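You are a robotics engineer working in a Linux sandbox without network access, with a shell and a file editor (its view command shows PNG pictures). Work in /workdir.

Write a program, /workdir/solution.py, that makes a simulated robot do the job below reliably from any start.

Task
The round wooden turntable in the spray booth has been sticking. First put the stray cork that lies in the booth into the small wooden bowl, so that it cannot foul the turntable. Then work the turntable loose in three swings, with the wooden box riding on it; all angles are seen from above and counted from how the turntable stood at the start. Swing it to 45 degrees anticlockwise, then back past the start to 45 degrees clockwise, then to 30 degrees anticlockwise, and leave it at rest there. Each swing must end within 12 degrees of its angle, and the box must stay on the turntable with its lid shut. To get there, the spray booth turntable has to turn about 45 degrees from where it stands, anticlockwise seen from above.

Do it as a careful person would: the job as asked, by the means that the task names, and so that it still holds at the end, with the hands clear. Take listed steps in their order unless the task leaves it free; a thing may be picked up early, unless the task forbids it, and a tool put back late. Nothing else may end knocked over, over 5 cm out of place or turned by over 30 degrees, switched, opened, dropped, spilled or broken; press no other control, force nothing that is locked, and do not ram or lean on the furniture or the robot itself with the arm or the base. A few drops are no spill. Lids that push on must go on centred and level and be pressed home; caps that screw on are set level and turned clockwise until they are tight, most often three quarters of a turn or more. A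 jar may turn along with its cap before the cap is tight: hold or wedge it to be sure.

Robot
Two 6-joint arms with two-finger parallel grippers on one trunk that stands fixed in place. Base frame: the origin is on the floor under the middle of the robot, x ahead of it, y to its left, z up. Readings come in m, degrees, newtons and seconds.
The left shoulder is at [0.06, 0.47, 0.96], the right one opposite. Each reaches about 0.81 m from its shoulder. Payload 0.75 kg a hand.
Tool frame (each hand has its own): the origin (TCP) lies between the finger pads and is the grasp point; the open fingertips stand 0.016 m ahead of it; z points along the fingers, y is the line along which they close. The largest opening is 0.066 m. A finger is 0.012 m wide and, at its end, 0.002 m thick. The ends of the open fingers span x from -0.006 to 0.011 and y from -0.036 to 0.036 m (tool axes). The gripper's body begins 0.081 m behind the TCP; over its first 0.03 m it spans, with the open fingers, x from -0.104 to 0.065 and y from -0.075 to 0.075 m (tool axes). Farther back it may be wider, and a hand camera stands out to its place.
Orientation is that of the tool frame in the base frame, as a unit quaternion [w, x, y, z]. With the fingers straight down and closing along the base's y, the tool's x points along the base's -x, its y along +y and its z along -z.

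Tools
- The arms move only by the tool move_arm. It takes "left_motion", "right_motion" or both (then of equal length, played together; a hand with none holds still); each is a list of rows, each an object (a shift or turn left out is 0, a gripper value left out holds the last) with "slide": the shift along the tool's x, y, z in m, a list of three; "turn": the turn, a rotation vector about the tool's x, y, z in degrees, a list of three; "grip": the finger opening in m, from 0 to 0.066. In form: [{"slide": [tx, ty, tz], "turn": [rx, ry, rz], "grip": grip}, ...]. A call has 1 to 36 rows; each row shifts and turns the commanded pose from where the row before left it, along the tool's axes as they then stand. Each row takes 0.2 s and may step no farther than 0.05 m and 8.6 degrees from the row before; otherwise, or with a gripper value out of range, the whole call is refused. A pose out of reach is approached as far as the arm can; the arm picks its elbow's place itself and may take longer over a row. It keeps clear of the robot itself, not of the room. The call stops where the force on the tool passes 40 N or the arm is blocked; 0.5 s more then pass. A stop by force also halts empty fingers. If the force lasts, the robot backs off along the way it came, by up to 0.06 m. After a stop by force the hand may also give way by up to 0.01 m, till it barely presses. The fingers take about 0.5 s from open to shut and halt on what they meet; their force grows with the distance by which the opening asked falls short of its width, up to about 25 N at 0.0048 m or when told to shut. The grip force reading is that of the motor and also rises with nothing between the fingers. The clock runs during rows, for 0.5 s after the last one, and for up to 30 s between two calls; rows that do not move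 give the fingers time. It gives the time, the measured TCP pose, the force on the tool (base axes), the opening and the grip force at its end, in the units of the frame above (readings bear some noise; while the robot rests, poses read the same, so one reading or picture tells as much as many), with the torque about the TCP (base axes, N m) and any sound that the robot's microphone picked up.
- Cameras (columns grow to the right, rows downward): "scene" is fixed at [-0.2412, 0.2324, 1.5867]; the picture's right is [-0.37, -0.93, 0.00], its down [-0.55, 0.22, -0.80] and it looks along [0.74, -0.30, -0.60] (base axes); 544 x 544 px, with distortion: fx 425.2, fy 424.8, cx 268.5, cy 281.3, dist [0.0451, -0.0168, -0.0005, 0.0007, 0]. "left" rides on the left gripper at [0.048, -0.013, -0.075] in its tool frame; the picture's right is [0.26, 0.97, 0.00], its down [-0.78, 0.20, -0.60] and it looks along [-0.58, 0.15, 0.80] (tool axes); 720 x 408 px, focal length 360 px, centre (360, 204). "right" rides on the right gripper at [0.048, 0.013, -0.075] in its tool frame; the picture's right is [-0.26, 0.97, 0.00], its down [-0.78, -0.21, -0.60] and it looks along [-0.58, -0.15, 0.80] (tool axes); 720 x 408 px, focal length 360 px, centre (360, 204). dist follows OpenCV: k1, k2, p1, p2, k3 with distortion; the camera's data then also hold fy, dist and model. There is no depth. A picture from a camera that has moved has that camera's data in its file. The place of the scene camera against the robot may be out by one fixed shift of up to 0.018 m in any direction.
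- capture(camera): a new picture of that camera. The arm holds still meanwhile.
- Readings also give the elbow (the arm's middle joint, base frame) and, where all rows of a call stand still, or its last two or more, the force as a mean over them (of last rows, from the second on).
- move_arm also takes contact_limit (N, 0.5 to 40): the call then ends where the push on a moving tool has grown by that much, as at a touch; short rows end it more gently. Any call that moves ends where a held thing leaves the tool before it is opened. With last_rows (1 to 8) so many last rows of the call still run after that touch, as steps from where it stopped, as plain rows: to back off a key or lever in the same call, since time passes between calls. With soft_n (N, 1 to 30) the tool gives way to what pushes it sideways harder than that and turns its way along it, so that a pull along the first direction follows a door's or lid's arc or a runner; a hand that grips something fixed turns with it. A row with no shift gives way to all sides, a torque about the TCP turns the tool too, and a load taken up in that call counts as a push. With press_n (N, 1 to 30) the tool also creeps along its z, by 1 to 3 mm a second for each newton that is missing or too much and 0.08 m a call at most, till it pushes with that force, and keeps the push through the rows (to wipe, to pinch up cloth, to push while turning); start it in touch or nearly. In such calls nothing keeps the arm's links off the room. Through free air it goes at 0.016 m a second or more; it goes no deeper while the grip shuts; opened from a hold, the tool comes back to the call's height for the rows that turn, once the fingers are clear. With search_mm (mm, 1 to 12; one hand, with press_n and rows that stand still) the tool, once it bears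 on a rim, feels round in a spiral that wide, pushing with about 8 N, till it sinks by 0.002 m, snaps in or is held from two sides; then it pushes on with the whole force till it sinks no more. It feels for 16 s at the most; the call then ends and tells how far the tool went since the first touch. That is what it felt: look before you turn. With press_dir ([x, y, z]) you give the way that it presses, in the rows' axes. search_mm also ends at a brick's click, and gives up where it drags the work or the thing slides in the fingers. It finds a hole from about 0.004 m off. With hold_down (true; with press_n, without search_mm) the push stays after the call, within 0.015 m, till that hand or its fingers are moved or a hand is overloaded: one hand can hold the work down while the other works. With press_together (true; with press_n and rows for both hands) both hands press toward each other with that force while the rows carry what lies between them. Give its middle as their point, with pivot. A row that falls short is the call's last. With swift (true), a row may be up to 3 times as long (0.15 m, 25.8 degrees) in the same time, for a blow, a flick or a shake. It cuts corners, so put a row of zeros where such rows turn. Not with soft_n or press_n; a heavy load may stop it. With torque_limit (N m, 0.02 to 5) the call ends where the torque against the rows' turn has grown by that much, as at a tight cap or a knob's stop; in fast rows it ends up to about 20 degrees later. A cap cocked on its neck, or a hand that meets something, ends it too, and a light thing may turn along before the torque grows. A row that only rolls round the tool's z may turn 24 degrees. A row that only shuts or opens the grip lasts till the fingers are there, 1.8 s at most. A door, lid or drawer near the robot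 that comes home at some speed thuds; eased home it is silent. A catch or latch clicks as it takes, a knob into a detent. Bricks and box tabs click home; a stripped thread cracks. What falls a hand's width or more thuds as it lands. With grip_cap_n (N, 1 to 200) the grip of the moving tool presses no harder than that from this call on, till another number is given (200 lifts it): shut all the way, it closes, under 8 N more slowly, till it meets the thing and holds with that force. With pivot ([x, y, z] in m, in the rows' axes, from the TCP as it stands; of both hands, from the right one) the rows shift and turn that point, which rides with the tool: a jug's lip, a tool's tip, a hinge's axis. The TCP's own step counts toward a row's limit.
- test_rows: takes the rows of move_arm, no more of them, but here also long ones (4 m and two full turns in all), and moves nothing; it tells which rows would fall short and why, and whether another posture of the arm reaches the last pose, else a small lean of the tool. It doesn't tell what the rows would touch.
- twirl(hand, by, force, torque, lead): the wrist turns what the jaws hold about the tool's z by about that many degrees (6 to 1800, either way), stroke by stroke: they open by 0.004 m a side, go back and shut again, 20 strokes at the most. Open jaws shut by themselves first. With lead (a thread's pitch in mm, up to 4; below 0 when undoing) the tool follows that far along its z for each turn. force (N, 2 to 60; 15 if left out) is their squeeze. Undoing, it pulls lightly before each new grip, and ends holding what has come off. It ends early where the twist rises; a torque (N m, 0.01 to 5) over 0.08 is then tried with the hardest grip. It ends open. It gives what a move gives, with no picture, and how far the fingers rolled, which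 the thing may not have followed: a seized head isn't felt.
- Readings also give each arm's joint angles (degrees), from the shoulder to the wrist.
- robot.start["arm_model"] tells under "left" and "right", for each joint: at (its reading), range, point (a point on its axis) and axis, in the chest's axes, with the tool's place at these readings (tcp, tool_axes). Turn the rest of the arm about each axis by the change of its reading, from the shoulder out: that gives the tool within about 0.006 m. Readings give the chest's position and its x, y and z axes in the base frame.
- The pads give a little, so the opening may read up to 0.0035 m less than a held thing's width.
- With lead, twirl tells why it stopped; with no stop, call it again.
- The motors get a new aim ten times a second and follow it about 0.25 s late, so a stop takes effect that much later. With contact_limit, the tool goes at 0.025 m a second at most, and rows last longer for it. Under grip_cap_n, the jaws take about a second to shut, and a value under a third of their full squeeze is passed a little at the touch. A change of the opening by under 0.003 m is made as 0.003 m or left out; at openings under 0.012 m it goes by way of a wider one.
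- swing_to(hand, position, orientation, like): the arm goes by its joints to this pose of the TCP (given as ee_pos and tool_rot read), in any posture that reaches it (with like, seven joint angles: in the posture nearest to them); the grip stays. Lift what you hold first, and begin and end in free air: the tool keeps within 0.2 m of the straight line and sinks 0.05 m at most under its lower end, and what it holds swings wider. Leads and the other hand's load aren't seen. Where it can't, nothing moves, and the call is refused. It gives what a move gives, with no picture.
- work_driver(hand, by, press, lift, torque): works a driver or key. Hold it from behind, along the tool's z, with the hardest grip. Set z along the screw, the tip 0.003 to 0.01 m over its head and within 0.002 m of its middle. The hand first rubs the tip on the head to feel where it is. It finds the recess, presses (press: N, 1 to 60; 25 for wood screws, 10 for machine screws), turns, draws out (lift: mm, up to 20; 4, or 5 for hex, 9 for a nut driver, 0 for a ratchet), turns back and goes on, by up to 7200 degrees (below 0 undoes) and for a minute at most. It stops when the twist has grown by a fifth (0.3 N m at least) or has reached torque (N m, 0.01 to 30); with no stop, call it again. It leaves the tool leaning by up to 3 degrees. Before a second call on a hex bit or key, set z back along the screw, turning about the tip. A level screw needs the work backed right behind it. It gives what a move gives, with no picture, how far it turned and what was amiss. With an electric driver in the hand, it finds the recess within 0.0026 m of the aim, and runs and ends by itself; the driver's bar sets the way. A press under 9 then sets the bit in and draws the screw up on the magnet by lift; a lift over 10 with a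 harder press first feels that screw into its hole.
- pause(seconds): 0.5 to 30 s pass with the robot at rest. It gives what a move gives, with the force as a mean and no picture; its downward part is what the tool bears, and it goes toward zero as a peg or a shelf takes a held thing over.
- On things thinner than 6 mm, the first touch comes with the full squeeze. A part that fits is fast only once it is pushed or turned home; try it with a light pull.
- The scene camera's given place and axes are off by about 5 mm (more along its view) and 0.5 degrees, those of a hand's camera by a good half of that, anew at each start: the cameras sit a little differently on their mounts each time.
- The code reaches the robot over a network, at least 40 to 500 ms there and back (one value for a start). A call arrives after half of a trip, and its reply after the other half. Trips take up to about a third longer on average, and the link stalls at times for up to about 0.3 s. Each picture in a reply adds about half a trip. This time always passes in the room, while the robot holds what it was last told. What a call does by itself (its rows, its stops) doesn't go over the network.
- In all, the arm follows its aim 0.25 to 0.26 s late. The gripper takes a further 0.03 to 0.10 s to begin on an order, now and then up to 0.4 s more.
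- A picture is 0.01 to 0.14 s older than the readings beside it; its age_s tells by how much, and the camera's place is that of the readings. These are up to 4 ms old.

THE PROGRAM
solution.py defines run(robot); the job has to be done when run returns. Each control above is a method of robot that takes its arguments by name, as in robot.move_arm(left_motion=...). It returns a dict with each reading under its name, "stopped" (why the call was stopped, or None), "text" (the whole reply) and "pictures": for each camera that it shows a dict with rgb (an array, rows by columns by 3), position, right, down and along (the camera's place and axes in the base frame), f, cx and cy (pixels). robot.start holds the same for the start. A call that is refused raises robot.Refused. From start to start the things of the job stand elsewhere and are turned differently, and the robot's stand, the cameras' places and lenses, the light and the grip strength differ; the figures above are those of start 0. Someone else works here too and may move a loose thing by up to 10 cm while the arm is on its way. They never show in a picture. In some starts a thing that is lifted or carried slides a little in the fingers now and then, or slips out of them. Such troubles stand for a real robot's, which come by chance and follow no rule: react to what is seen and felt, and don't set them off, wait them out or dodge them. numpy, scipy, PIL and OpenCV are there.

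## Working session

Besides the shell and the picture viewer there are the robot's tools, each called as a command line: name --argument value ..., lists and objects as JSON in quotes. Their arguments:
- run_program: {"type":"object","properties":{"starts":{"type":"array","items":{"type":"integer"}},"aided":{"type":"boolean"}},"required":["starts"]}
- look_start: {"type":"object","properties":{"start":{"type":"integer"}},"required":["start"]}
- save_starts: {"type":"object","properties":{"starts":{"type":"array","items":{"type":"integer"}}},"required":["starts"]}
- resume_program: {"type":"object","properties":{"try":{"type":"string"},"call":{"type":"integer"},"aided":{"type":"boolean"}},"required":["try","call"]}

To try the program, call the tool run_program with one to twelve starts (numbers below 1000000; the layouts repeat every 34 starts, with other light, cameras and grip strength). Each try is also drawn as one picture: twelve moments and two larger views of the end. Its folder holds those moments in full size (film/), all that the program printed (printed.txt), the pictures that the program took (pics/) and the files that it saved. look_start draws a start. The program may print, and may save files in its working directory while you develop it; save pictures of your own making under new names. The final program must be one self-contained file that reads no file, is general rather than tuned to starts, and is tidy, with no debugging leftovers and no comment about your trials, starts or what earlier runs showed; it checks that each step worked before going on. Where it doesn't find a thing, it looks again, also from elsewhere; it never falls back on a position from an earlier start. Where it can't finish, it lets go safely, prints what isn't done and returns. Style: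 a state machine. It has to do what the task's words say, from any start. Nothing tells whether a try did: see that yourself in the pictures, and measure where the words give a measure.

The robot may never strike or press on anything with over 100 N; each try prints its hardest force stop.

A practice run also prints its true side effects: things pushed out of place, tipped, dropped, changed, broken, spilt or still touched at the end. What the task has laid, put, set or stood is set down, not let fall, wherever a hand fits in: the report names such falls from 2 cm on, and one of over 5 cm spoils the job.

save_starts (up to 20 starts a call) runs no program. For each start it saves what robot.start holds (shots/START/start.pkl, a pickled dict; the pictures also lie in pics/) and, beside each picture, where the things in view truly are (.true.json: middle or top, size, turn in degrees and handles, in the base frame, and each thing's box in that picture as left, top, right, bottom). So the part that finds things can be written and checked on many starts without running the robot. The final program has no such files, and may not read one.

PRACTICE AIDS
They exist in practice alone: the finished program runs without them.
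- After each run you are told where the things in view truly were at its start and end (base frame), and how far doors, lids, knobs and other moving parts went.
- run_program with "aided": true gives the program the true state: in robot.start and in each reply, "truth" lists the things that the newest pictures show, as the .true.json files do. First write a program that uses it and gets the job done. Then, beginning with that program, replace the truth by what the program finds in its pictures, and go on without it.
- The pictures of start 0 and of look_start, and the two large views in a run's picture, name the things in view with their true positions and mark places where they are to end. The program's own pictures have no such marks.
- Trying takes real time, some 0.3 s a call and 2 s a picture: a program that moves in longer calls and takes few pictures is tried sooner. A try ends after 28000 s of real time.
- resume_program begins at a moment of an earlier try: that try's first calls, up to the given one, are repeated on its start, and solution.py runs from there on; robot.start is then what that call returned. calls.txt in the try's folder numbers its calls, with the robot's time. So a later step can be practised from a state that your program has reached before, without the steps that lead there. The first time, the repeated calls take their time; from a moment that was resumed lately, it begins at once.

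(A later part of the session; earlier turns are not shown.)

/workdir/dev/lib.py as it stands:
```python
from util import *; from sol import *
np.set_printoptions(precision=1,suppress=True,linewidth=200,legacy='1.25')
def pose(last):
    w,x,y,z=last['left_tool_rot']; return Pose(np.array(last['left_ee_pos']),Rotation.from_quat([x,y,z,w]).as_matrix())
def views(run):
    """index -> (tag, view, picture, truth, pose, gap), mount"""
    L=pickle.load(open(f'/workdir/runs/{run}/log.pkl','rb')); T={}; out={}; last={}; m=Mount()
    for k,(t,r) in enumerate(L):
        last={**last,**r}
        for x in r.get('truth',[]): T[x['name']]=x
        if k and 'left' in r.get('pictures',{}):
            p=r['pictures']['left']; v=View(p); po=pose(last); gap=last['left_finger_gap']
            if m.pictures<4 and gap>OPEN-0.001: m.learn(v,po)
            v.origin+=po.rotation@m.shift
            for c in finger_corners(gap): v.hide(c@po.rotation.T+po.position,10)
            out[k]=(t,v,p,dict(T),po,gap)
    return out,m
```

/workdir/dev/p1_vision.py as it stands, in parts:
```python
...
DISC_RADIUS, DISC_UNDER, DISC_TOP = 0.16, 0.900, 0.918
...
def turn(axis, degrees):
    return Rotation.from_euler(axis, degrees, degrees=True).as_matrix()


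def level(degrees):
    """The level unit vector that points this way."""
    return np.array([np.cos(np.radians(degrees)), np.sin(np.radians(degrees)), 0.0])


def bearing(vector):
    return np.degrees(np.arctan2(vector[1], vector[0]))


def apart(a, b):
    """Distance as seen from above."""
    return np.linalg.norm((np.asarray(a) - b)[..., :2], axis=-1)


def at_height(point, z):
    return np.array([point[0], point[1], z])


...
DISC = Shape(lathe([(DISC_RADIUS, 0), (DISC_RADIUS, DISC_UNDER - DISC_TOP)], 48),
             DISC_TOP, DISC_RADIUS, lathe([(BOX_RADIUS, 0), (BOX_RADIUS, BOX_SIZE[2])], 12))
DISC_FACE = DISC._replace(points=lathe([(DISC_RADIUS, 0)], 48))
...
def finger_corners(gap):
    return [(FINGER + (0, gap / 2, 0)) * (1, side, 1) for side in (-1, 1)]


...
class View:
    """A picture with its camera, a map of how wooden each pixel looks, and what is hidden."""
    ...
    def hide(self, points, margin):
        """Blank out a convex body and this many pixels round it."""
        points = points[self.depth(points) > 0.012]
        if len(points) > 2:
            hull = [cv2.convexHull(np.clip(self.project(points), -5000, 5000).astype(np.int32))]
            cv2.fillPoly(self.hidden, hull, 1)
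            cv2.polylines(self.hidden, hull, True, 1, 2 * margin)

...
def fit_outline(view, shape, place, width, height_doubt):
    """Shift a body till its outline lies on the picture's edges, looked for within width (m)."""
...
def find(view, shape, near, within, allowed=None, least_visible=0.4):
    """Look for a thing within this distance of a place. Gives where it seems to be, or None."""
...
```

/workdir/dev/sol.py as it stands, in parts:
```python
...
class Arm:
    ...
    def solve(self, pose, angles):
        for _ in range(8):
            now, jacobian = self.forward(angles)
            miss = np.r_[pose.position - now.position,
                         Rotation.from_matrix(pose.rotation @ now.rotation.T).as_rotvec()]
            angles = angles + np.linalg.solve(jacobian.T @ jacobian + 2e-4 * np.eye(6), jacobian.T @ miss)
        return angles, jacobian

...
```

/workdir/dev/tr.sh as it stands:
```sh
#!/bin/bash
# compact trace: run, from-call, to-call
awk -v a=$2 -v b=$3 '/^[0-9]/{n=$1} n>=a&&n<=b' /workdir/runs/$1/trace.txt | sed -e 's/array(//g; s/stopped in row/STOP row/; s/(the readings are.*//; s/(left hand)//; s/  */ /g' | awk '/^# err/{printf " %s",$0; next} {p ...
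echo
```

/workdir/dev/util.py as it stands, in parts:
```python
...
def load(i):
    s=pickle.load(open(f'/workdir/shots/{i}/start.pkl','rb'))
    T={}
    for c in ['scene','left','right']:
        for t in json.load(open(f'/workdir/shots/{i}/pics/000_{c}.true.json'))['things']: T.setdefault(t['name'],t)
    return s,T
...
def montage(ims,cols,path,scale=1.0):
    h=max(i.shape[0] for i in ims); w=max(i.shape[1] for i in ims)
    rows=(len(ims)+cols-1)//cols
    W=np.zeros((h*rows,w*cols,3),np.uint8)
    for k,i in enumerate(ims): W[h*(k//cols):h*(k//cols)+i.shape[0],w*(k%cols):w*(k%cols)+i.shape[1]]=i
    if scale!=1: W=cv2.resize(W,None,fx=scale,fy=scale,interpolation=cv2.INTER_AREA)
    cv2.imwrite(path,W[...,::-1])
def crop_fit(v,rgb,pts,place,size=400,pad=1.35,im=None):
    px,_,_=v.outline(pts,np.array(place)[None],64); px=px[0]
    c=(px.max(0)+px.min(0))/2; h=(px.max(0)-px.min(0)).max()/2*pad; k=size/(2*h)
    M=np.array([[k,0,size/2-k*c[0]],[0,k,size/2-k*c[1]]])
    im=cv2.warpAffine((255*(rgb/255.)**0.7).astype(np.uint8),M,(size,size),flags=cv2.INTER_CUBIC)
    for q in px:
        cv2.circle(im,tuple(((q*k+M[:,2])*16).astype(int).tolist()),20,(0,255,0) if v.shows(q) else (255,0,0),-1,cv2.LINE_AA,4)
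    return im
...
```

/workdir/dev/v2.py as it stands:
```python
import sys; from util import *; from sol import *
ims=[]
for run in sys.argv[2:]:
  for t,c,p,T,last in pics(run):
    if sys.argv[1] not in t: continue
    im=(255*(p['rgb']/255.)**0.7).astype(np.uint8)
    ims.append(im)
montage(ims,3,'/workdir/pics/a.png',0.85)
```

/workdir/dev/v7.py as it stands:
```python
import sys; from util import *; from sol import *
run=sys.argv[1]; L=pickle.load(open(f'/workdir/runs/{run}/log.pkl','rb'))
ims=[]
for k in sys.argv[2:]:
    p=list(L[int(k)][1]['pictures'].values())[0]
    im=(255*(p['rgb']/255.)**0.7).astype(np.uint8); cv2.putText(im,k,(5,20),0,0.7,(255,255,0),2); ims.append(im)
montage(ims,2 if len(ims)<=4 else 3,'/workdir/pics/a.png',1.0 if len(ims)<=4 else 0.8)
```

run_program --starts '[1,15,16,17,18,20,21,22,23]' --aided true

```text
start 1: the program ran to its end; ended at 152 s after 76 calls; force stops 0; side effects: none; picture: runs/011_start1/film.png
truly, at the start (base frame, m): bottle cork middle [0.492, 0.167, 0.887], turned 138.0 degrees; nut bowl middle [0.607, -0.007, 0.891], turned 122.0 degrees; spray booth turntable middle [0.69, 0.25, 0.906], turned to 0.0 degrees (shut 0.0, open 360.0); spray booth fan switch middle [0.381, -0.18, 1.156], turned to -0.0 degrees (shut 0.0, open 50.0); keepsake box lid middle [0.688, 0.25, 0.996], turned to -0.0 degrees (shut 0.0, open 100.0); keepsake box middle [0.69, 0.25, 0.954], turned -90.0 degrees
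truly, at the end (base frame, m): bottle cork middle [0.624, -0.01, 0.894], turned 122.0 degrees; nut bowl middle [0.607, -0.006, 0.891], turned 122.0 degrees; spray booth turntable middle [0.69, 0.25, 0.906], turned to 28.5 degrees (shut 0.0, open 360.0); spray booth fan switch middle [0.381, -0.18, 1.156], turned to -0.0 degrees (shut 0.0, open 50.0); keepsake box lid middle [0.688, 0.249, 0.996], turned to -0.0 degrees (shut 0.0, open 100.0); keepsake box middle [0.69, 0.25, 0.954], turned -61.0 degrees; settled paint tin middle [0.47, -0.45, 0.927], turned -90.0 degrees
truly, parts that move: spray booth turntable turns from 0 (shut) to 360 (open) degrees: 0 at the start, -47.2 to 45.5 on the way, 28.5 at the end; spray booth fan switch turns from 0 (shut) to 50 (open) degrees: -0 at the start, -0 to -0 on the way, -0 at the end; keepsake box lid turns from 0 (shut) to 100 (open) degrees: -0 at the start, -0 to -0 on the way, -0 at the end; lacquer spray can button slides from 0 (shut) to 3 (open) mm: -0 at the start, -0 to -0 on the way, -0 at the end
The swing to 45 degrees ended at 46.
The swing to -45 degrees ended at -43.
The swing to 30 degrees ended at 31.
Done: the cork is in the bowl and the turntable has made its three swings.

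start 15: the program ran to its end; ended at 69 s after 33 calls; force stops 0; side effects: none; picture: runs/011_start15/film.png
truly, at the start (base frame, m): bottle cork middle [0.493, 0.189, 0.887], turned -20.0 degrees; nut bowl middle [0.587, 0.001, 0.891], turned -3.0 degrees; spray booth turntable middle [0.74, 0.25, 0.906], turned to 0.0 degrees (shut 0.0, open 360.0); settled paint tin middle [0.52, -0.45, 0.927], turned -90.0 degrees; spray booth fan switch middle [0.431, -0.18, 1.156], turned to -0.0 degrees (shut 0.0, open 50.0); tin shaker door middle [0.729, -0.454, 1.101], turned to 0.0 degrees (shut 0.0, open 110.0)
truly, at the end (base frame, m): bottle cork middle [0.493, 0.189, 0.887], turned -20.0 degrees; nut bowl middle [0.587, 0.001, 0.891], turned -3.0 degrees; spray booth turntable middle [0.74, 0.25, 0.906], turned to 0.0 degrees (shut 0.0, open 360.0); keepsake box lid middle [0.738, 0.25, 0.996], turned to -0.0 degrees (shut 0.0, open 100.0); keepsake box middle [0.74, 0.25, 0.954], turned -90.0 degrees; settled paint tin middle [0.52, -0.45, 0.927], turned -90.0 degrees; spray booth fan switch middle [0.431, -0.18, 1.156], turned to -0.0 degrees (shut 0.0, open 50.0); tin shaker door middle [0.729, -0.454, 1.101], turned to 0.0 degrees (shut 0.0, open 110.0)
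truly, parts that move: spray booth turntable turns from 0 (shut) to 360 (open) degrees: 0 at the start, 0 to 0 on the way, 0 at the end; spray booth fan switch turns from 0 (shut) to 50 (open) degrees: -0 at the start, -0 to -0 on the way, -0 at the end; tin shaker door turns from 0 (shut) to 110 (open) degrees: 0 at the start, 0 to 0 on the way, 0 at the end; keepsake box lid turns from 0 (shut) to 100 (open) degrees: -0 at the start, -0 to -0 on the way, -0 at the end
Not done: 'find_disc' kept failing; the cork is not in the bowl; the swing to 45 degrees was not made; the swing to -45 degrees was not made; the swin

start 16: the program ran to its end; ended at 123 s after 73 calls; force stops 0; side effects: none; picture: runs/011_start16/film.png
truly, at the start (base frame, m): bottle cork middle [0.379, 0.237, 0.887], turned 71.0 degrees; nut bowl middle [0.588, 0.026, 0.891], turned -4.0 degrees; spray booth turntable middle [0.64, 0.25, 0.906], turned to 0.0 degrees (shut 0.0, open 360.0); keepsake box lid middle [0.638, 0.25, 0.996], turned to -0.0 degrees (shut 0.0, open 100.0); keepsake box middle [0.64, 0.25, 0.954], turned -90.0 degrees
truly, at the end (base frame, m): bottle cork middle [0.598, 0.027, 0.894], turned 66.0 degrees; nut bowl middle [0.588, 0.026, 0.891], turned -4.0 degrees; spray booth turntable middle [0.64, 0.25, 0.906], turned to 29.3 degrees (shut 0.0, open 360.0); keepsake box lid middle [0.638, 0.249, 0.996], turned to -0.0 degrees (shut 0.0, open 100.0); settled paint tin middle [0.42, -0.45, 0.927], turned -90.0 degrees; keepsake box middle [0.64, 0.25, 0.954], turned -61.0 degrees
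truly, parts that move: spray booth turntable turns from 0 (shut) to 360 (open) degrees: 0 at the start, -43.7 to 46.2 on the way, 29.3 at the end; keepsake box lid turns from 0 (shut) to 100 (open) degrees: -0 at the start, -0 to -0 on the way, -0 at the end; lacquer spray can button slides from 0 (shut) to 3 (open) mm: -0 at the start, -0 to -0 on the way, -0 at the end
The swing to 45 degrees ended at 44.
The swing to -45 degrees ended at -42.
The swing to 30 degrees ended at 30.
Done: the cork is in the bowl and the turntable has made its three swings.

start 17: the program ran to its end; ended at 119 s after 71 calls; force stops 0; side effects: none; picture: runs/011_start17/film.png
truly, at the start (base frame, m): bottle cork middle [0.478, 0.096, 0.887], turned 126.0 degrees; nut bowl middle [0.608, -0.03, 0.891], turned 113.0 degrees; spray booth turntable middle [0.59, 0.3, 0.906], turned to 0.0 degrees (shut 0.0, open 360.0); settled paint tin middle [0.37, -0.4, 0.927], turned -90.0 degrees; keepsake box lid middle [0.588, 0.3, 0.996], turned to -0.0 degrees (shut 0.0, open 100.0); tin shaker door middle [0.579, -0.404, 1.101], turned to 0.0 degrees (shut 0.0, open 110.0); keepsake box middle [0.59, 0.3, 0.954], turned -90.0 degrees; spray booth fan switch middle [0.281, -0.13, 1.156], turned to -0.0 degrees (shut 0.0, open 50.0); tin shaker stop button middle [0.584, -0.422, 0.912], slid to -0.0 (shut 0.0, open 0.004); tin shaker start button middle [0.584, -0.378, 0.912], slid to -0.0 (shut 0.0, open 0.004); resin inlay tile middle [0.38, -0.8, 0.888], turned -82.0 degrees; curing box door middle [0.579, -0.805, 1.066], turned to 0.0 degrees (shut 0.0, open 110.0)
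truly, at the end (base frame, m): bottle cork middle [0.592, -0.037, 0.894], turned 92.0 degrees; nut bowl middle [0.606, -0.03, 0.891], turned 113.0 degrees; spray booth turntable middle [0.59, 0.3, 0.906], turned to 25.8 degrees (shut 0.0, open 360.0); settled paint tin middle [0.37, -0.4, 0.927], turned -90.0 degrees; tin shaker door middle [0.579, -0.404, 1.101], turned to 0.0 degrees (shut 0.0, open 110.0); spray booth fan switch middle [0.281, -0.13, 1.156], turned to -0.0 degrees (shut 0.0, open 50.0); keepsake box lid middle [0.588, 0.299, 0.996], turned to -0.0 degrees (shut 0.0, open 100.0); tin shaker stop button middle [0.584, -0.422, 0.912], slid to -0.0 (shut 0.0, open 0.004); tin shaker start button middle [0.584, -0.378, 0.912], slid to -0.0 (shut 0.0, open 0.004); keepsake box middle [0.59, 0.3, 0.954], turned -64.0 degrees; resin inlay tile middle [0.38, -0.8, 0.888], turned -82.0 degrees; curing box door middle [0.579, -0.805, 1.066], turned to 0.0 degrees (shut 0.0, open 110.0)
truly, parts that move: spray booth turntable turns from 0 (shut) to 360 (open) degrees: 0 at the start, -44.4 to 44 on the way, 25.8 at the end; keepsake box lid turns from 0 (shut) to 100 (open) degrees: -0 at the start, -0 to -0 on the way, -0 at the end; tin shaker door turns from 0 (shut) to 110 (open) degrees: 0 at the start, 0 to 0 on the way, 0 at the end; spray booth fan switch turns from 0 (shut) to 50 (open) degrees: -0 at the start, -0 to -0 on the way, -0 at the end; tin shaker stop button slides from 0 (shut) to 4 (open) mm: -0 at the start, -0 to -0 on the way, -0 at the end; tin shaker start button slides from 0 (shut) to 4 (open) mm: -0 at the start, -0 to -0 on the way, -0 at the end; curing box door turns from 0 (shut) to 110 (open) degrees: 0 at the start,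 0 to 0 on the way, 0 at the end; lacquer spray can button slides from 0 (shut) to 3 (open) mm: -0 at the start, -0 to -0 on the way, -0 at the end
The swing to 45 degrees ended at 42.
The swing to -45 degrees ended at -42.
The swing to 30 degrees ended at 26.
Done: the cork is in the bowl and the turntable has made its three swings.

start 18: the program ran to its end; ended at 144 s after 77 calls; force stops 0; side effects: none; picture: runs/011_start18/film.png
truly, at the start (base frame, m): bottle cork middle [0.486, 0.167, 0.887], turned -164.0 degrees; nut bowl middle [0.614, 0.014, 0.891], turned -95.0 degrees; spray booth turntable middle [0.69, 0.3, 0.906], turned to 0.0 degrees (shut 0.0, open 360.0); spray booth fan switch middle [0.381, -0.13, 1.156], turned to -0.0 degrees (shut 0.0, open 50.0); keepsake box lid middle [0.688, 0.3, 0.996], turned to -0.0 degrees (shut 0.0, open 100.0); settled paint tin middle [0.47, -0.4, 0.927], turned -90.0 degrees; keepsake box middle [0.69, 0.3, 0.954], turned -90.0 degrees
truly, at the end (base frame, m): bottle cork middle [0.627, 0.01, 0.894], turned 179.0 degrees; nut bowl middle [0.614, 0.014, 0.891], turned -95.0 degrees; spray booth turntable middle [0.69, 0.3, 0.906], turned to 27.6 degrees (shut 0.0, open 360.0); spray booth fan switch middle [0.381, -0.13, 1.156], turned to -0.0 degrees (shut 0.0, open 50.0); keepsake box lid middle [0.688, 0.299, 0.996], turned to -0.0 degrees (shut 0.0, open 100.0); settled paint tin middle [0.47, -0.4, 0.927], turned -90.0 degrees; keepsake box middle [0.69, 0.3, 0.954], turned -62.0 degrees
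truly, parts that move: spray booth turntable turns from 0 (shut) to 360 (open) degrees: 0 at the start, -44.4 to 43.7 on the way, 27.6 at the end; spray booth fan switch turns from 0 (shut) to 50 (open) degrees: -0 at the start, -0 to -0 on the way, -0 at the end; keepsake box lid turns from 0 (shut) to 100 (open) degrees: -0 at the start, -0 to -0 on the way, -0 at the end; lacquer spray can button slides from 0 (shut) to 3 (open) mm: -0 at the start, -0 to -0 on the way, -0 at the end; tin shaker door turns from 0 (shut) to 110 (open) degrees: 0 at the start, 0 to 0 on the way, 0 at the end
The swing to 45 degrees ended at 43.
The swing to -45 degrees ended at -43.
The swing to 30 degrees ended at 29.
Done: the cork is in the bowl and the turntable has made its three swings.

start 20: the program ran to its end; ended at 137 s after 83 calls; force stops 0; side effects: none; picture: runs/011_start20/film.png
truly, at the start (base frame, m): bottle cork middle [0.488, 0.056, 0.887], turned -22.0 degrees; nut bowl middle [0.584, 0.007, 0.891], turned 177.0 degrees; spray booth turntable middle [0.64, 0.25, 0.906], turned to 0.0 degrees (shut 0.0, open 360.0); settled paint tin middle [0.42, -0.45, 0.927], turned -90.0 degrees; spray booth fan switch middle [0.331, -0.18, 1.156], turned to -0.0 degrees (shut 0.0, open 50.0); tin shaker door middle [0.629, -0.454, 1.101], turned to 0.0 degrees (shut 0.0, open 110.0); keepsake box lid middle [0.638, 0.25, 0.996], turned to -0.0 degrees (shut 0.0, open 100.0); keepsake box middle [0.64, 0.25, 0.954], turned -90.0 degrees; tin shaker stop button middle [0.634, -0.472, 0.912], slid to -0.0 (shut 0.0, open 0.004); tin shaker start button middle [0.634, -0.428, 0.912], slid to -0.0 (shut 0.0, open 0.004)
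truly, at the end (base frame, m): bottle cork middle [0.587, -0.001, 0.894], turned -31.0 degrees; nut bowl middle [0.582, 0.008, 0.891], turned 177.0 degrees; spray booth turntable middle [0.64, 0.25, 0.906], turned to 26.0 degrees (shut 0.0, open 360.0); settled paint tin middle [0.42, -0.45, 0.927], turned -90.0 degrees; spray booth fan switch middle [0.331, -0.18, 1.156], turned to -0.0 degrees (shut 0.0, open 50.0); tin shaker door middle [0.629, -0.454, 1.101], turned to 0.0 degrees (shut 0.0, open 110.0); keepsake box lid middle [0.638, 0.249, 0.996], turned to -0.0 degrees (shut 0.0, open 100.0); keepsake box middle [0.64, 0.25, 0.954], turned -64.0 degrees; tin shaker stop button middle [0.634, -0.472, 0.912], slid to -0.0 (shut 0.0, open 0.004); tin shaker start button middle [0.634, -0.428, 0.912], slid to -0.0 (shut 0.0, open 0.004)
truly, parts that move: spray booth turntable turns from 0 (shut) to 360 (open) degrees: 0 at the start, -47.2 to 43.7 on the way, 26 at the end; spray booth fan switch turns from 0 (shut) to 50 (open) degrees: -0 at the start, -0 to -0 on the way, -0 at the end; tin shaker door turns from 0 (shut) to 110 (open) degrees: 0 at the start, 0 to 0 on the way, 0 at the end; keepsake box lid turns from 0 (shut) to 100 (open) degrees: -0 at the start, -0 to -0 on the way, -0 at the end; tin shaker stop button slides from 0 (shut) to 4 (open) mm: -0 at the start, -0 to -0 on the way, -0 at the end; tin shaker start button slides from 0 (shut) to 4 (open) mm: -0 at the start, -0 to -0 on the way, -0 at the end; lacquer spray can button slides from 0 (shut) to 3 (open) mm: -0 at the start, -0 to -0 on the way, -0 at the end
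The swing to 45 degrees ended at 42.
The swing to -45 degrees ended at -44.
The swing to 30 degrees ended at 26.
Done: the cork is in the bowl and the turntable has made its three swings.

start 21: the program ran to its end; ended at 159 s after 72 calls; force stops 0; side effects: none; picture: runs/011_start21/film.png
truly, at the start (base frame, m): bottle cork middle [0.437, 0.046, 0.887], turned 70.0 degrees; nut bowl middle [0.562, -0.024, 0.891], turned 140.0 degrees; spray booth turntable middle [0.69, 0.25, 0.906], turned to 0.0 degrees (shut 0.0, open 360.0); spray booth fan switch middle [0.381, -0.18, 1.156], turned to -0.0 degrees (shut 0.0, open 50.0); keepsake box lid middle [0.688, 0.25, 0.996], turned to -0.0 degrees (shut 0.0, open 100.0); keepsake box middle [0.69, 0.25, 0.954], turned -90.0 degrees
truly, at the end (base frame, m): bottle cork middle [0.554, -0.025, 0.894], turned 71.0 degrees; nut bowl middle [0.562, -0.024, 0.891], turned 140.0 degrees; spray booth turntable middle [0.69, 0.25, 0.906], turned to 28.9 degrees (shut 0.0, open 360.0); spray booth fan switch middle [0.381, -0.18, 1.156], turned to -0.0 degrees (shut 0.0, open 50.0); keepsake box lid middle [0.688, 0.249, 0.996], turned to -0.0 degrees (shut 0.0, open 100.0); keepsake box middle [0.69, 0.25, 0.954], turned -61.0 degrees; settled paint tin middle [0.47, -0.45, 0.927], turned -90.0 degrees
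truly, parts that move: spray booth turntable turns from 0 (shut) to 360 (open) degrees: 0 at the start, -47.9 to 44.6 on the way, 28.9 at the end; spray booth fan switch turns from 0 (shut) to 50 (open) degrees: -0 at the start, -0 to -0 on the way, -0 at the end; keepsake box lid turns from 0 (shut) to 100 (open) degrees: -0 at the start, -0 to -0 on the way, -0 at the end; lacquer spray can button slides from 0 (shut) to 3 (open) mm: -0 at the start, -0 to -0 on the way, -0 at the end
The swing to 45 degrees ended at 43.
The swing to -45 degrees ended at -45.
The swing to 30 degrees ended at 29.
Done: the cork is in the bowl and the turntable has made its three swings.

start 22: the program ran to its end; ended at 134 s after 72 calls; force stops 0; side effects: none; picture: runs/011_start22/film.png
truly, at the start (base frame, m): bottle cork middle [0.427, 0.012, 0.887], turned -33.0 degrees; nut bowl middle [0.578, -0.018, 0.891], turned -76.0 degrees; spray booth turntable middle [0.69, 0.3, 0.906], turned to 0.0 degrees (shut 0.0, open 360.0); spray booth fan switch middle [0.381, -0.13, 1.156], turned to -0.0 degrees (shut 0.0, open 50.0); keepsake box lid middle [0.688, 0.3, 0.996], turned to -0.0 degrees (shut 0.0, open 100.0); keepsake box middle [0.69, 0.3, 0.954], turned -90.0 degrees; settled paint tin middle [0.47, -0.4, 0.927], turned -90.0 degrees
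truly, at the end (base frame, m): bottle cork middle [0.589, -0.022, 0.894], turned -24.0 degrees; nut bowl middle [0.578, -0.018, 0.891], turned -76.0 degrees; spray booth turntable middle [0.69, 0.3, 0.906], turned to 28.5 degrees (shut 0.0, open 360.0); spray booth fan switch middle [0.381, -0.13, 1.156], turned to -0.0 degrees (shut 0.0, open 50.0); keepsake box lid middle [0.688, 0.299, 0.996], turned to -0.0 degrees (shut 0.0, open 100.0); settled paint tin middle [0.47, -0.4, 0.927], turned -90.0 degrees; keepsake box middle [0.69, 0.3, 0.954], turned -62.0 degrees
truly, parts that move: spray booth turntable turns from 0 (shut) to 360 (open) degrees: 0 at the start, -46.4 to 44.9 on the way, 28.5 at the end; spray booth fan switch turns from 0 (shut) to 50 (open) degrees: -0 at the start, -0 to -0 on the way, -0 at the end; keepsake box lid turns from 0 (shut) to 100 (open) degrees: -0 at the start, -0 to -0 on the way, -0 at the end; tin shaker door turns from 0 (shut) to 110 (open) degrees: 0 at the start, 0 to 0 on the way, 0 at the end
The swing to 45 degrees ended at 44.
The swing to -45 degrees ended at -44.
The swing to 30 degrees ended at 29.
Done: the cork is in the bowl and the turntable has made its three swings.

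start 23: the program ran to its end; ended at 125 s after 71 calls; force stops 0; side effects: none; picture: runs/011_start23/film.png
truly, at the start (base frame, m): bottle cork middle [0.398, 0.201, 0.887], turned 69.0 degrees; nut bowl middle [0.558, 0.002, 0.891], turned -82.0 degrees; spray booth turntable middle [0.64, 0.25, 0.906], turned to 0.0 degrees (shut 0.0, open 360.0); settled paint tin middle [0.42, -0.45, 0.927], turned -90.0 degrees; spray booth fan switch middle [0.331, -0.18, 1.156], turned to -0.0 degrees (shut 0.0, open 50.0); tin shaker door middle [0.629, -0.454, 1.101], turned to 0.0 degrees (shut 0.0, open 110.0); keepsake box lid middle [0.638, 0.25, 0.996], turned to -0.0 degrees (shut 0.0, open 100.0); keepsake box middle [0.64, 0.25, 0.954], turned -90.0 degrees; tin shaker stop button middle [0.634, -0.472, 0.912], slid to -0.0 (shut 0.0, open 0.004); tin shaker start button middle [0.634, -0.428, 0.912], slid to -0.0 (shut 0.0, open 0.004)
truly, at the end (base frame, m): bottle cork middle [0.56, 0.003, 0.894], turned 64.0 degrees; nut bowl middle [0.558, 0.002, 0.891], turned -82.0 degrees; spray booth turntable middle [0.64, 0.25, 0.906], turned to 28.6 degrees (shut 0.0, open 360.0); settled paint tin middle [0.42, -0.45, 0.927], turned -90.0 degrees; spray booth fan switch middle [0.331, -0.18, 1.156], turned to -0.0 degrees (shut 0.0, open 50.0); tin shaker door middle [0.629, -0.454, 1.101], turned to 0.0 degrees (shut 0.0, open 110.0); keepsake box lid middle [0.638, 0.249, 0.996], turned to -0.0 degrees (shut 0.0, open 100.0); keepsake box middle [0.64, 0.25, 0.954], turned -61.0 degrees; tin shaker stop button middle [0.634, -0.472, 0.912], slid to -0.0 (shut 0.0, open 0.004); tin shaker start button middle [0.634, -0.428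, 0.912], slid to -0.0 (shut 0.0, open 0.004)
truly, parts that move: spray booth turntable turns from 0 (shut) to 360 (open) degrees: 0 at the start, -45.2 to 45.5 on the way, 28.6 at the end; spray booth fan switch turns from 0 (shut) to 50 (open) degrees: -0 at the start, -0 to -0 on the way, -0 at the end; tin shaker door turns from 0 (shut) to 110 (open) degrees: 0 at the start, 0 to 0 on the way, 0 at the end; keepsake box lid turns from 0 (shut) to 100 (open) degrees: -0 at the start, -0 to -0 on the way, -0 at the end; tin shaker stop button slides from 0 (shut) to 4 (open) mm: -0 at the start, -0 to -0 on the way, -0 at the end; tin shaker start button slides from 0 (shut) to 4 (open) mm: -0 at the start, -0 to -0 on the way, -0 at the end; lacquer spray can button slides from 0 (shut) to 3 (open) mm: -0 at the start, -0 to -0 on the way, -0 at the end
The swing to 45 degrees ended at 45.
The swing to -45 degrees ended at -44.
The swing to 30 degrees ended at 30.
Done: the cork is in the bowl and the turntable has made its three swings.
```

```bash
cd /workdir/dev && ./tr.sh 011_start15 1 14; python3 v7.py 011_start15 $(grep ' cap ' ../runs/011_start15/trace.txt | head -4 | cut -d' ' -f1)
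```

```text
1 move clear_the_way [0.3046, 0.2877, 1.173] F [1.1, -2.2, 4.4] 0.066 t 0.8
2 move find_disc/survey/travel [0.3311, 0.3715, 1.1716] F [10.7, -4.2, 10.2] 0.066 t 2.6 # err [-1.5 0.7 1.6] of 88 lean 1 spare 0.105
3 cap find_disc/survey/look/picture | cork [0.493, 0.189, 0.887] 0 bowl [0.587, 0.001, 0.891] tt 0.0
4 move centre_disc/travel [0.626, 0.4076, 1.0491] F [-21.3, 2.4, -8.4] 0.066 t 7.2 # err [ 0.9 -0.6 -5.9] of 318 lean 19 spare 0.030
5 cap centre_disc/look/picture | cork [0.493, 0.189, 0.887] 0 bowl [0.587, 0.001, 0.891] tt 0.0
6 move find_disc/survey/travel [0.3287, 0.3694, 1.1712] F [10.6, -2.6, 8.6] 0.066 t 11.4 # err [-3.9 -1.4 1.2] of 319 lean 1 spare 0.106
7 cap find_disc/survey/look/picture | cork [0.493, 0.189, 0.887] 0 bowl [0.587, 0.001, 0.891] tt 0.0
8 move centre_disc/travel [0.6255, 0.412, 1.0487] F [-22.1, 1.4, -7.0] 0.066 t 16.0 # err [ 1.6 2.7 -6.3] of 320 lean 19 spare 0.033
9 cap centre_disc/look/picture | cork [0.493, 0.189, 0.887] 0 bowl [0.587, 0.001, 0.891] tt 0.0
10 move find_disc/survey/travel [0.332, 0.3717, 1.1743] F [11.9, -4.1, 8.2] 0.066 t 20.2 # err [-0.6 0.9 4.3] of 320 lean 1 spare 0.102
11 cap find_disc/survey/look/picture | cork [0.493, 0.189, 0.887] 0 bowl [0.587, 0.001, 0.891] tt 0.0
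12 move centre_disc/travel [0.6253, 0.4114, 1.0479] F [-21.7, 1.0, -6.6] 0.066 t 24.7 # err [ 2. 1.9 -7.1] of 317 lean 19 spare 0.033
13 cap centre_disc/look/picture | cork [0.493, 0.189, 0.887] 0 bowl [0.587, 0.001, 0.891] tt 0.0
14 move find_disc/survey/travel [0.3271, 0.3706, 1.1743] F [11.0, -2.7, 8.6] 0.066 t 28.9 # err [-5.5 -0.2 4.3] of 320 lean 1 spare 0.104
```

View /workdir/pics/a.png

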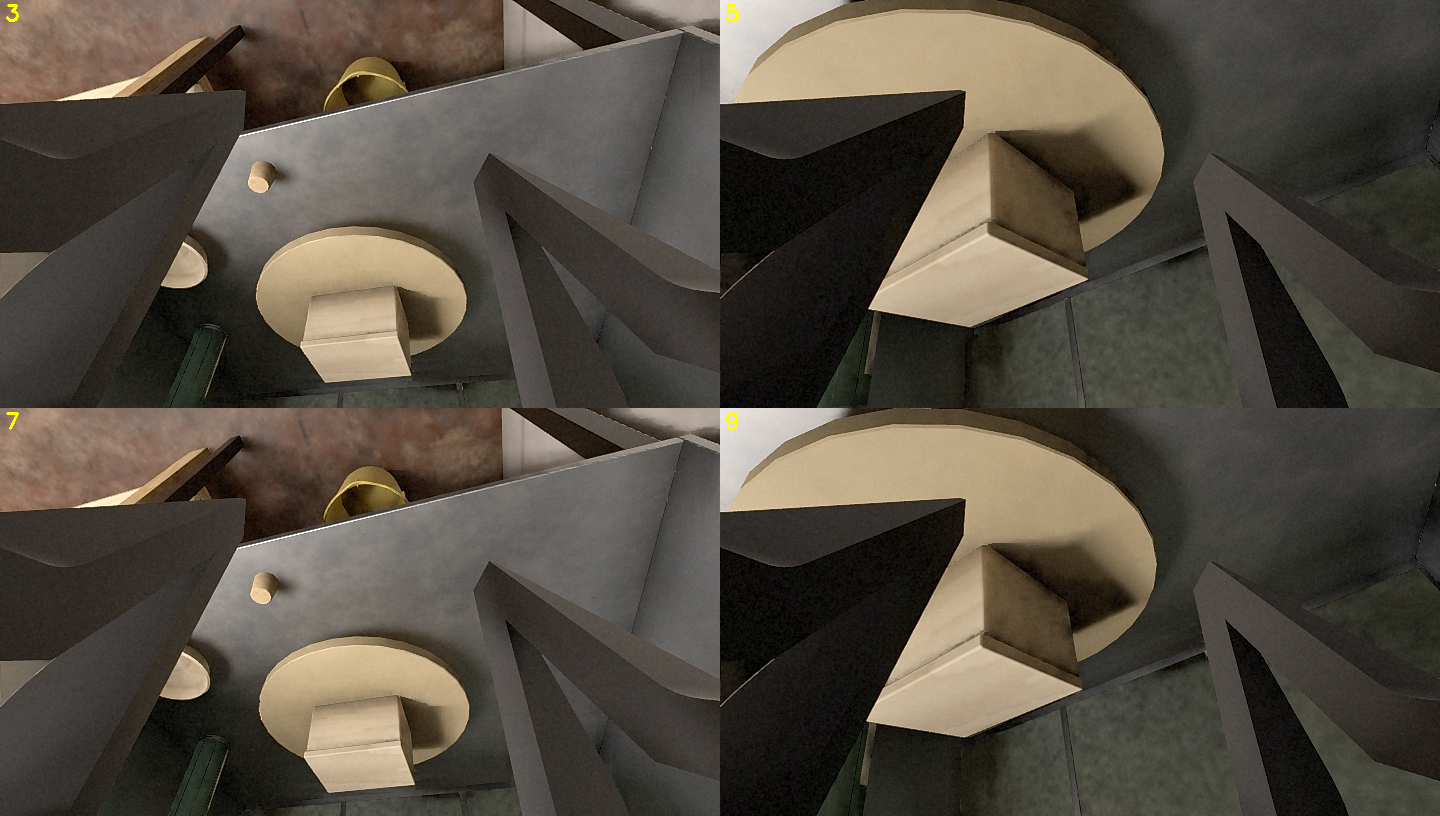

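```bash
cd /workdir/dev && cat > k9.py <<'E'
from lib import *
import glob
for run in sorted(glob.glob('/workdir/runs/01*/log.pkl')):
    run=run.split('/')[-2]
    V,m=views(run); o=[]
    for k,(t,v,p,T,po,gap) in list(V.items())[:4]:
        d=at_height(T['spray booth turntable']['pivot'],DISC_TOP) if 'spray booth turntable' in T else None
        s=find(v,DISC,d,0.07,least_visible=0.05)
        o.append(f'{t[4:10]} '+('none' if s is None else f'm {s.match:.2f} v {s.visible:.2f}'))
    tr=[l for l in open(f'/workdir/runs/{run}/trace.txt') if l.startswith('# see_box')]
    e=1000*(np.array(eval(tr[0].split("'disc', array(")[1].split(')')[0]))-d)[:2] if tr else ''
    print(run.ljust(12),d[:2]*100,*o,e,sep=' | ')
E
python3 k9.py; python3 v2.py centre_disc 011_start1 011_start17 011_start18
```

```text
010_start1   | [69. 25.] | find_d m 0.84 v 0.65 | centre m 0.74 v 0.44 | centre m 0.93 v 0.48 | note_b m 0.95 v 0.56 | [ 7.3 -2.2]
010_start10  | [59. 30.] | find_d m 0.97 v 0.65 | centre none | find_d m 0.98 v 0.54 | centre m 0.67 v 0.40 | [-7.  -9.5]
010_start11  | [64. 25.] | find_d m 1.00 v 0.75 | centre m 0.69 v 0.46 | centre m 1.00 v 0.58 | note_b m 0.88 v 0.65 | [1.2 1.4]
010_start12  | [69. 25.] | find_d m 0.98 v 0.73 | centre m 0.63 v 0.42 | centre m 1.00 v 0.58 | note_b m 1.00 v 0.73 | [-3.5 -8.8]
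010_start13  | [69. 25.] | find_d m 1.00 v 0.71 | centre m 0.70 v 0.48 | centre m 1.00 v 0.60 | note_b m 1.00 v 0.56 | [ 1.7 -0.4]
010_start9   | [64. 25.] | find_d m 0.98 v 0.75 | centre m 0.68 v 0.48 | centre m 0.96 v 0.62 | note_b m 0.94 v 0.65 | [-2.9 -6.1]
011_start1   | [69. 25.] | find_d m 0.86 v 0.69 | centre m 0.70 v 0.44 | centre m 0.93 v 0.44 | note_b m 0.92 v 0.56 | [ 6.2 -2.2]
011_start15  | [74. 25.] | find_d m 0.97 v 0.73 | centre m 0.99 v 0.35 | find_d m 0.95 v 0.73 | centre none | 
011_start16  | [64. 25.] | find_d none | centre m 0.76 v 0.48 | centre m 0.98 v 0.50 | note_b m 0.94 v 0.56 | [ 3.3 -2. ]
011_start17  | [59. 30.] | find_d m 0.98 v 0.58 | centre m 0.74 v 0.40 | centre m 0.97 v 0.60 | note_b m 0.95 v 0.65 | [-2.8 -7.1]
011_start18  | [69. 30.] | find_d m 1.00 v 0.60 | centre m 0.67 v 0.48 | centre m 1.00 v 0.54 | note_b m 1.00 v 0.69 | [-3.4 -1.1]
011_start20  | [64. 25.] | find_d m 0.88 v 0.67 | centre m 0.80 v 0.31 | centre m 0.86 v 0.58 | note_b m 0.95 v 0.58 | [ -0.9 -15. ]
011_start21  | [69. 25.] | find_d m 1.00 v 0.67 | centre m 0.67 v 0.48 | centre m 1.00 v 0.56 | note_b m 0.98 v 0.56 | [ 0.1 -9.4]
011_start22  | [69. 30.] | find_d m 1.00 v 0.56 | centre m 0.74 v 0.48 | centre m 1.00 v 0.60 | note_b m 1.00 v 0.52 | [ 0.6 -2. ]
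011_start23  | [64. 25.] | find_d m 1.00 v 0.75 | centre m 0.70 v 0.52 | centre m 1.00 v 0.58 | note_b m 1.00 v 0.62 | [1.7 3.9]
```

View /workdir/pics/a.png

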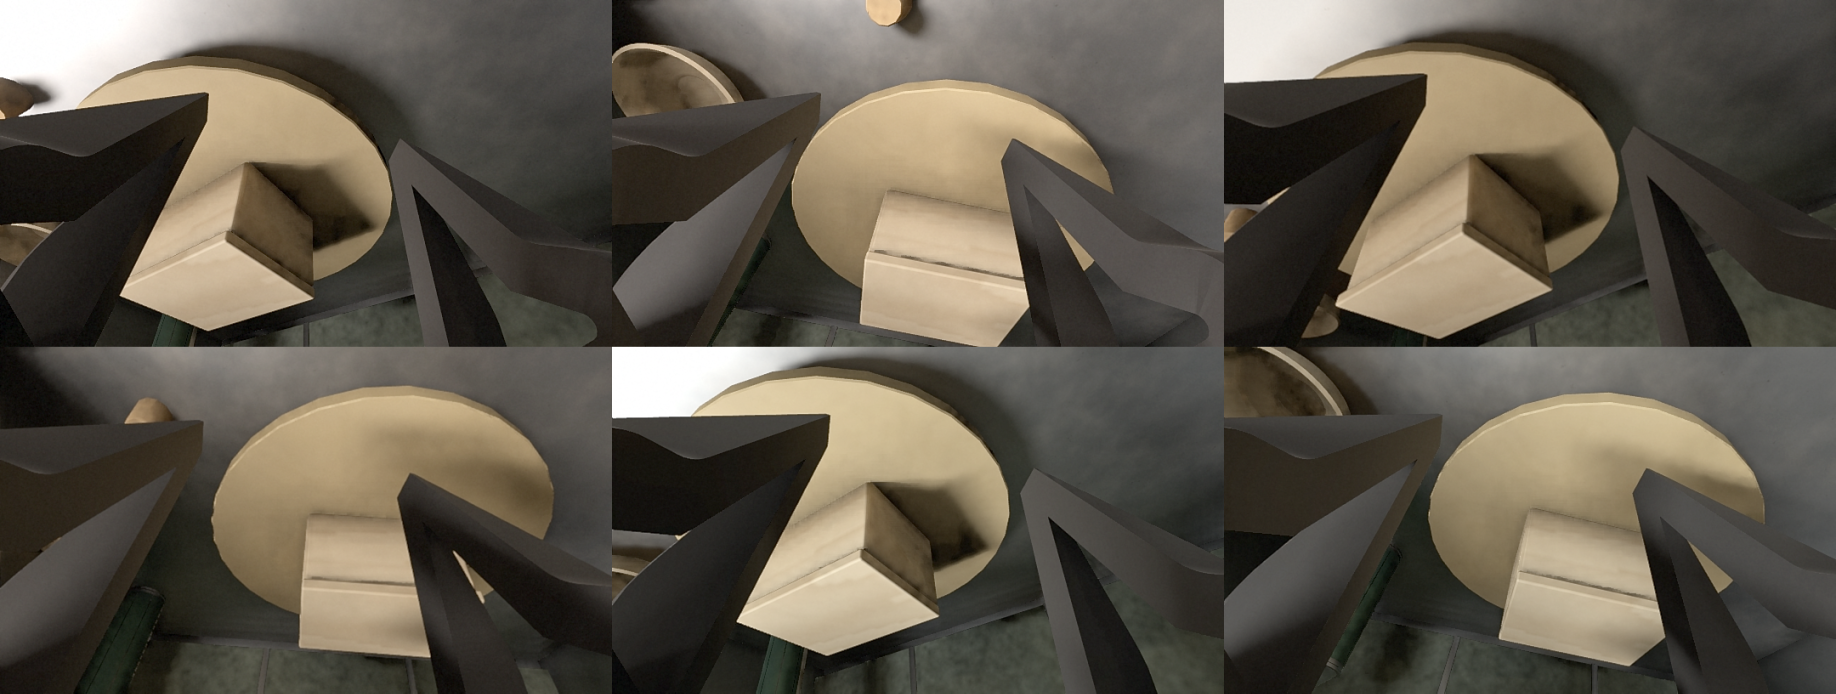

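```bash
cd /workdir/dev && cat > k10.py <<'E'
from lib import *
import sol
np.set_printoptions(precision=3)
om=sol.outline_match; fo=sol.fit_outline
def om2(view,shape,places,width,count=24):
    r=om(view,shape,places,width,count)
    if len(places)==1: print('     match',r)
    return r
def fo2(view,shape,place,width,doubt):
    r=fo(view,shape,place,width,doubt); print('   seed',place,'->',r,'doubt %.3f'%doubt); return r
sol.outline_match=om2; sol.fit_outline=fo2
for run,ks in (('011_start15',(3,5,9)),('011_start16',(0,)),('010_start10',(1,))):
    V,m=views(run)
    for k in ks:
        if k<2: k=list(V)[k]
        t,v,p,T,po,gap=V[k]; d=at_height(T['spray booth turntable']['pivot'],DISC_TOP); print(run,k,d)
        print(find(v,DISC,d,0.07,least_visible=0.2))
E
python3 k10.py
```

```text
011_start15 3 [0.74  0.25  0.918]
   seed [0.728 0.25  0.894] -> [0.736 0.252 0.902] doubt 0.032
     match (array([0.968]), array([0.729]))
Sighting(place=array([0.736, 0.252, 0.902]), match=0.96792482648577, visible=0.7291666666666666)
011_start15 5 [0.74  0.25  0.918]
   seed [0.74  0.25  0.894] -> [0.733 0.248 0.905] doubt 0.019
     match (array([0.994]), array([0.354]))
Sighting(place=array([0.733, 0.248, 0.905]), match=0.9943784825942096, visible=0.3541666666666667)
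011_start15 9 [0.74  0.25  0.918]
   seed [0.74  0.238 0.894] -> [0.749 0.242 0.896] doubt 0.019
     match (array([0.591]), array([0.521]))
None
011_start16 4 [0.64  0.25  0.918]
   seed [0.652 0.25  0.942] -> [0.651 0.245 0.945] doubt 0.027
     match (array([0.537]), array([0.708]))
None
010_start10 5 [0.59  0.3   0.918]
   seed [0.59  0.288 0.918] -> [0.597 0.288 0.917] doubt 0.018
     match (array([0.544]), array([0.521]))
None
```

```bash
cd /workdir/dev && cat > k11.py <<'E'
from lib import *
ims=[]
for run,k,pl in (('011_start15',9,[0.749,0.242,0.896]),('011_start16',4,[0.651,0.245,0.945]),('010_start10',5,[0.597,0.288,0.917])):
    V,m=views(run); t,v,p,T,po,gap=V[k]
    ims.append(crop_fit(v,p['rgb'],DISC,np.array(pl),size=560,pad=1.15))
    w=np.clip(v.wood*900,0,255).astype(np.uint8); ims.append(crop_fit(v,np.dstack([w]*3),DISC,np.array(pl),size=560,pad=1.15))
montage(ims[::2]+ims[1::2],3,'/workdir/pics/a.png')
E
python3 k11.py
```

```text
(no output)
```

View /workdir/pics/a.png

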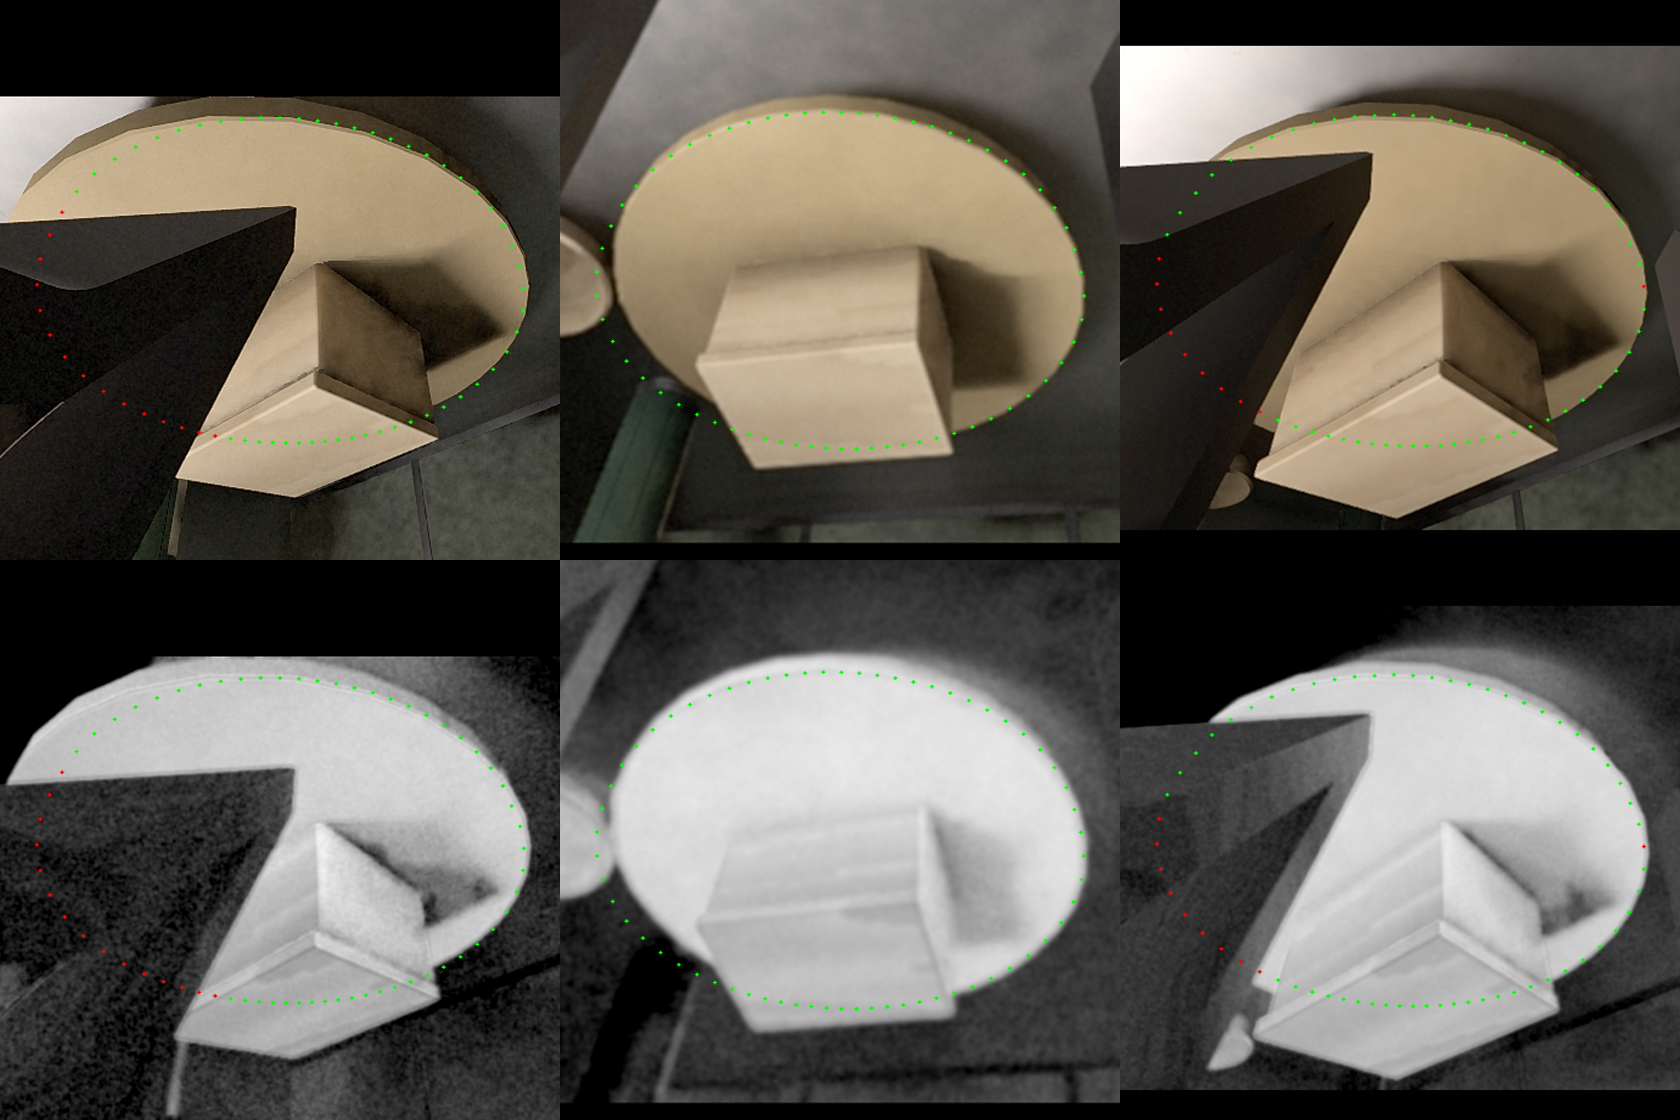

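```bash
cd /workdir/dev && cat > k12.py <<'E'
from lib import *
import glob,os
if not os.path.exists('discs.pkl'):
    S={}
    for run in sorted(glob.glob('/workdir/runs/0[01]*/log.pkl')):
        run=run.split('/')[-2]
        if run<'007': continue
        V,m=views(run); d=at_height(list(V.values())[-1][3]['spray booth turntable']['pivot'],DISC_TOP)
        S[run]=(d,[(t,{**p,'position':v.origin.copy()},po,gap) for k,(t,v,p,T,po,gap) in V.items() if 'find_disc' in t or 'centre_disc' in t or 'see_box' in t][:7])
    pickle.dump(S,open('discs.pkl','wb'))
S=pickle.load(open('discs.pkl','rb'))
def ranged(hand,place,height):
    reach=np.sqrt(np.sum((place-hand)**2)-(height-hand[2])**2); return at_height(hand+reach*level(bearing(place-hand)),height)
def centre(hands,places,reg=1):
    c=np.mean(places,0); ways=np.array([level(bearing(c-h)) for h in hands]); m=[apart(p,h)-apart(c,h) for p,h in zip(places,hands)]
    return c+np.linalg.solve(ways.T@ways+reg*np.eye(3),ways.T@m)
rng=np.random.default_rng(1)
M={'edges':[],'wood':[]}; E={}
for run,(d,P) in S.items():
    near={}
    for t,p,po,gap in P:
        v=View(p); [v.hide(c@po.rotation.T+po.position,10) for c in finger_corners(gap)]; e=v.edges; g=d+np.r_[rng.normal(0,0.012,2),0]
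        for mode in M:
            v.edges=e if mode=='edges' else v.wood
            s=find(v,DISC,g,0.07,least_visible=0.2); M[mode].append(s.match if s else 0)
            if s and 'centre' in t:
                add=lambda n,pl: near.setdefault(n,[]).append((po.position,ranged(po.position,pl,DISC_TOP)))
                if mode=='wood':
                    add('wood free',s.place); w=fit_outline(v,DISC,at_height(s.place,DISC_TOP),0.008,0.002); add('wood tight',w)
                    add('wood .006',fit_outline(v,DISC,s.place,0.008,0.006))
                v.edges=e; add(mode+' +face',fit_outline(v,DISC_FACE,at_height(s.place,DISC_TOP),0.008,0.002))
    for n,l in near.items():
        if len(l)>=2 and apart(l[-1][0],l[-2][0])>0.1:
            E.setdefault(n,[]).append(1000*turn('z',-bearing(d-np.array([0.06,0.47,0])))@(centre(*zip(*l[-2:]))-d))
np.set_printoptions(precision=2)
for m,x in M.items(): print(m,len(x),np.sort(x)[:14],np.median(x))
for n,e in E.items(): print(n,len(e),np.mean(e,0)[:2],np.std(e,0)[:2],np.abs(e).max(0)[:2])
E
time python3 k12.py
```

```text
edges 194 [0.   0.   0.   0.   0.   0.   0.62 0.63 0.64 0.66 0.66 0.66 0.67 0.67] 0.9630710107308846
wood 194 [0.81 0.82 0.84 0.86 0.87 0.87 0.88 0.88 0.89 0.89 0.9  0.9  0.91 0.91] 1.0
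edges +face 27 [ 1.   -1.12] [3.27 7.05] [ 7.56 18.26]
wood free 28 [0.81 0.5 ] [5.06 6.8 ] [10.58 22.4 ]
wood tight 28 [2.8  0.85] [4.86 7.16] [12.73 19.62]
wood .006 28 [0.66 0.47] [5.22 7.  ] [10.99 22.56]
wood +face 28 [ 0.05 -0.77] [3.75 6.88] [ 7.55 18.61]
real	0m33.565s
user	0m32.371s
sys	0m0.819s
```

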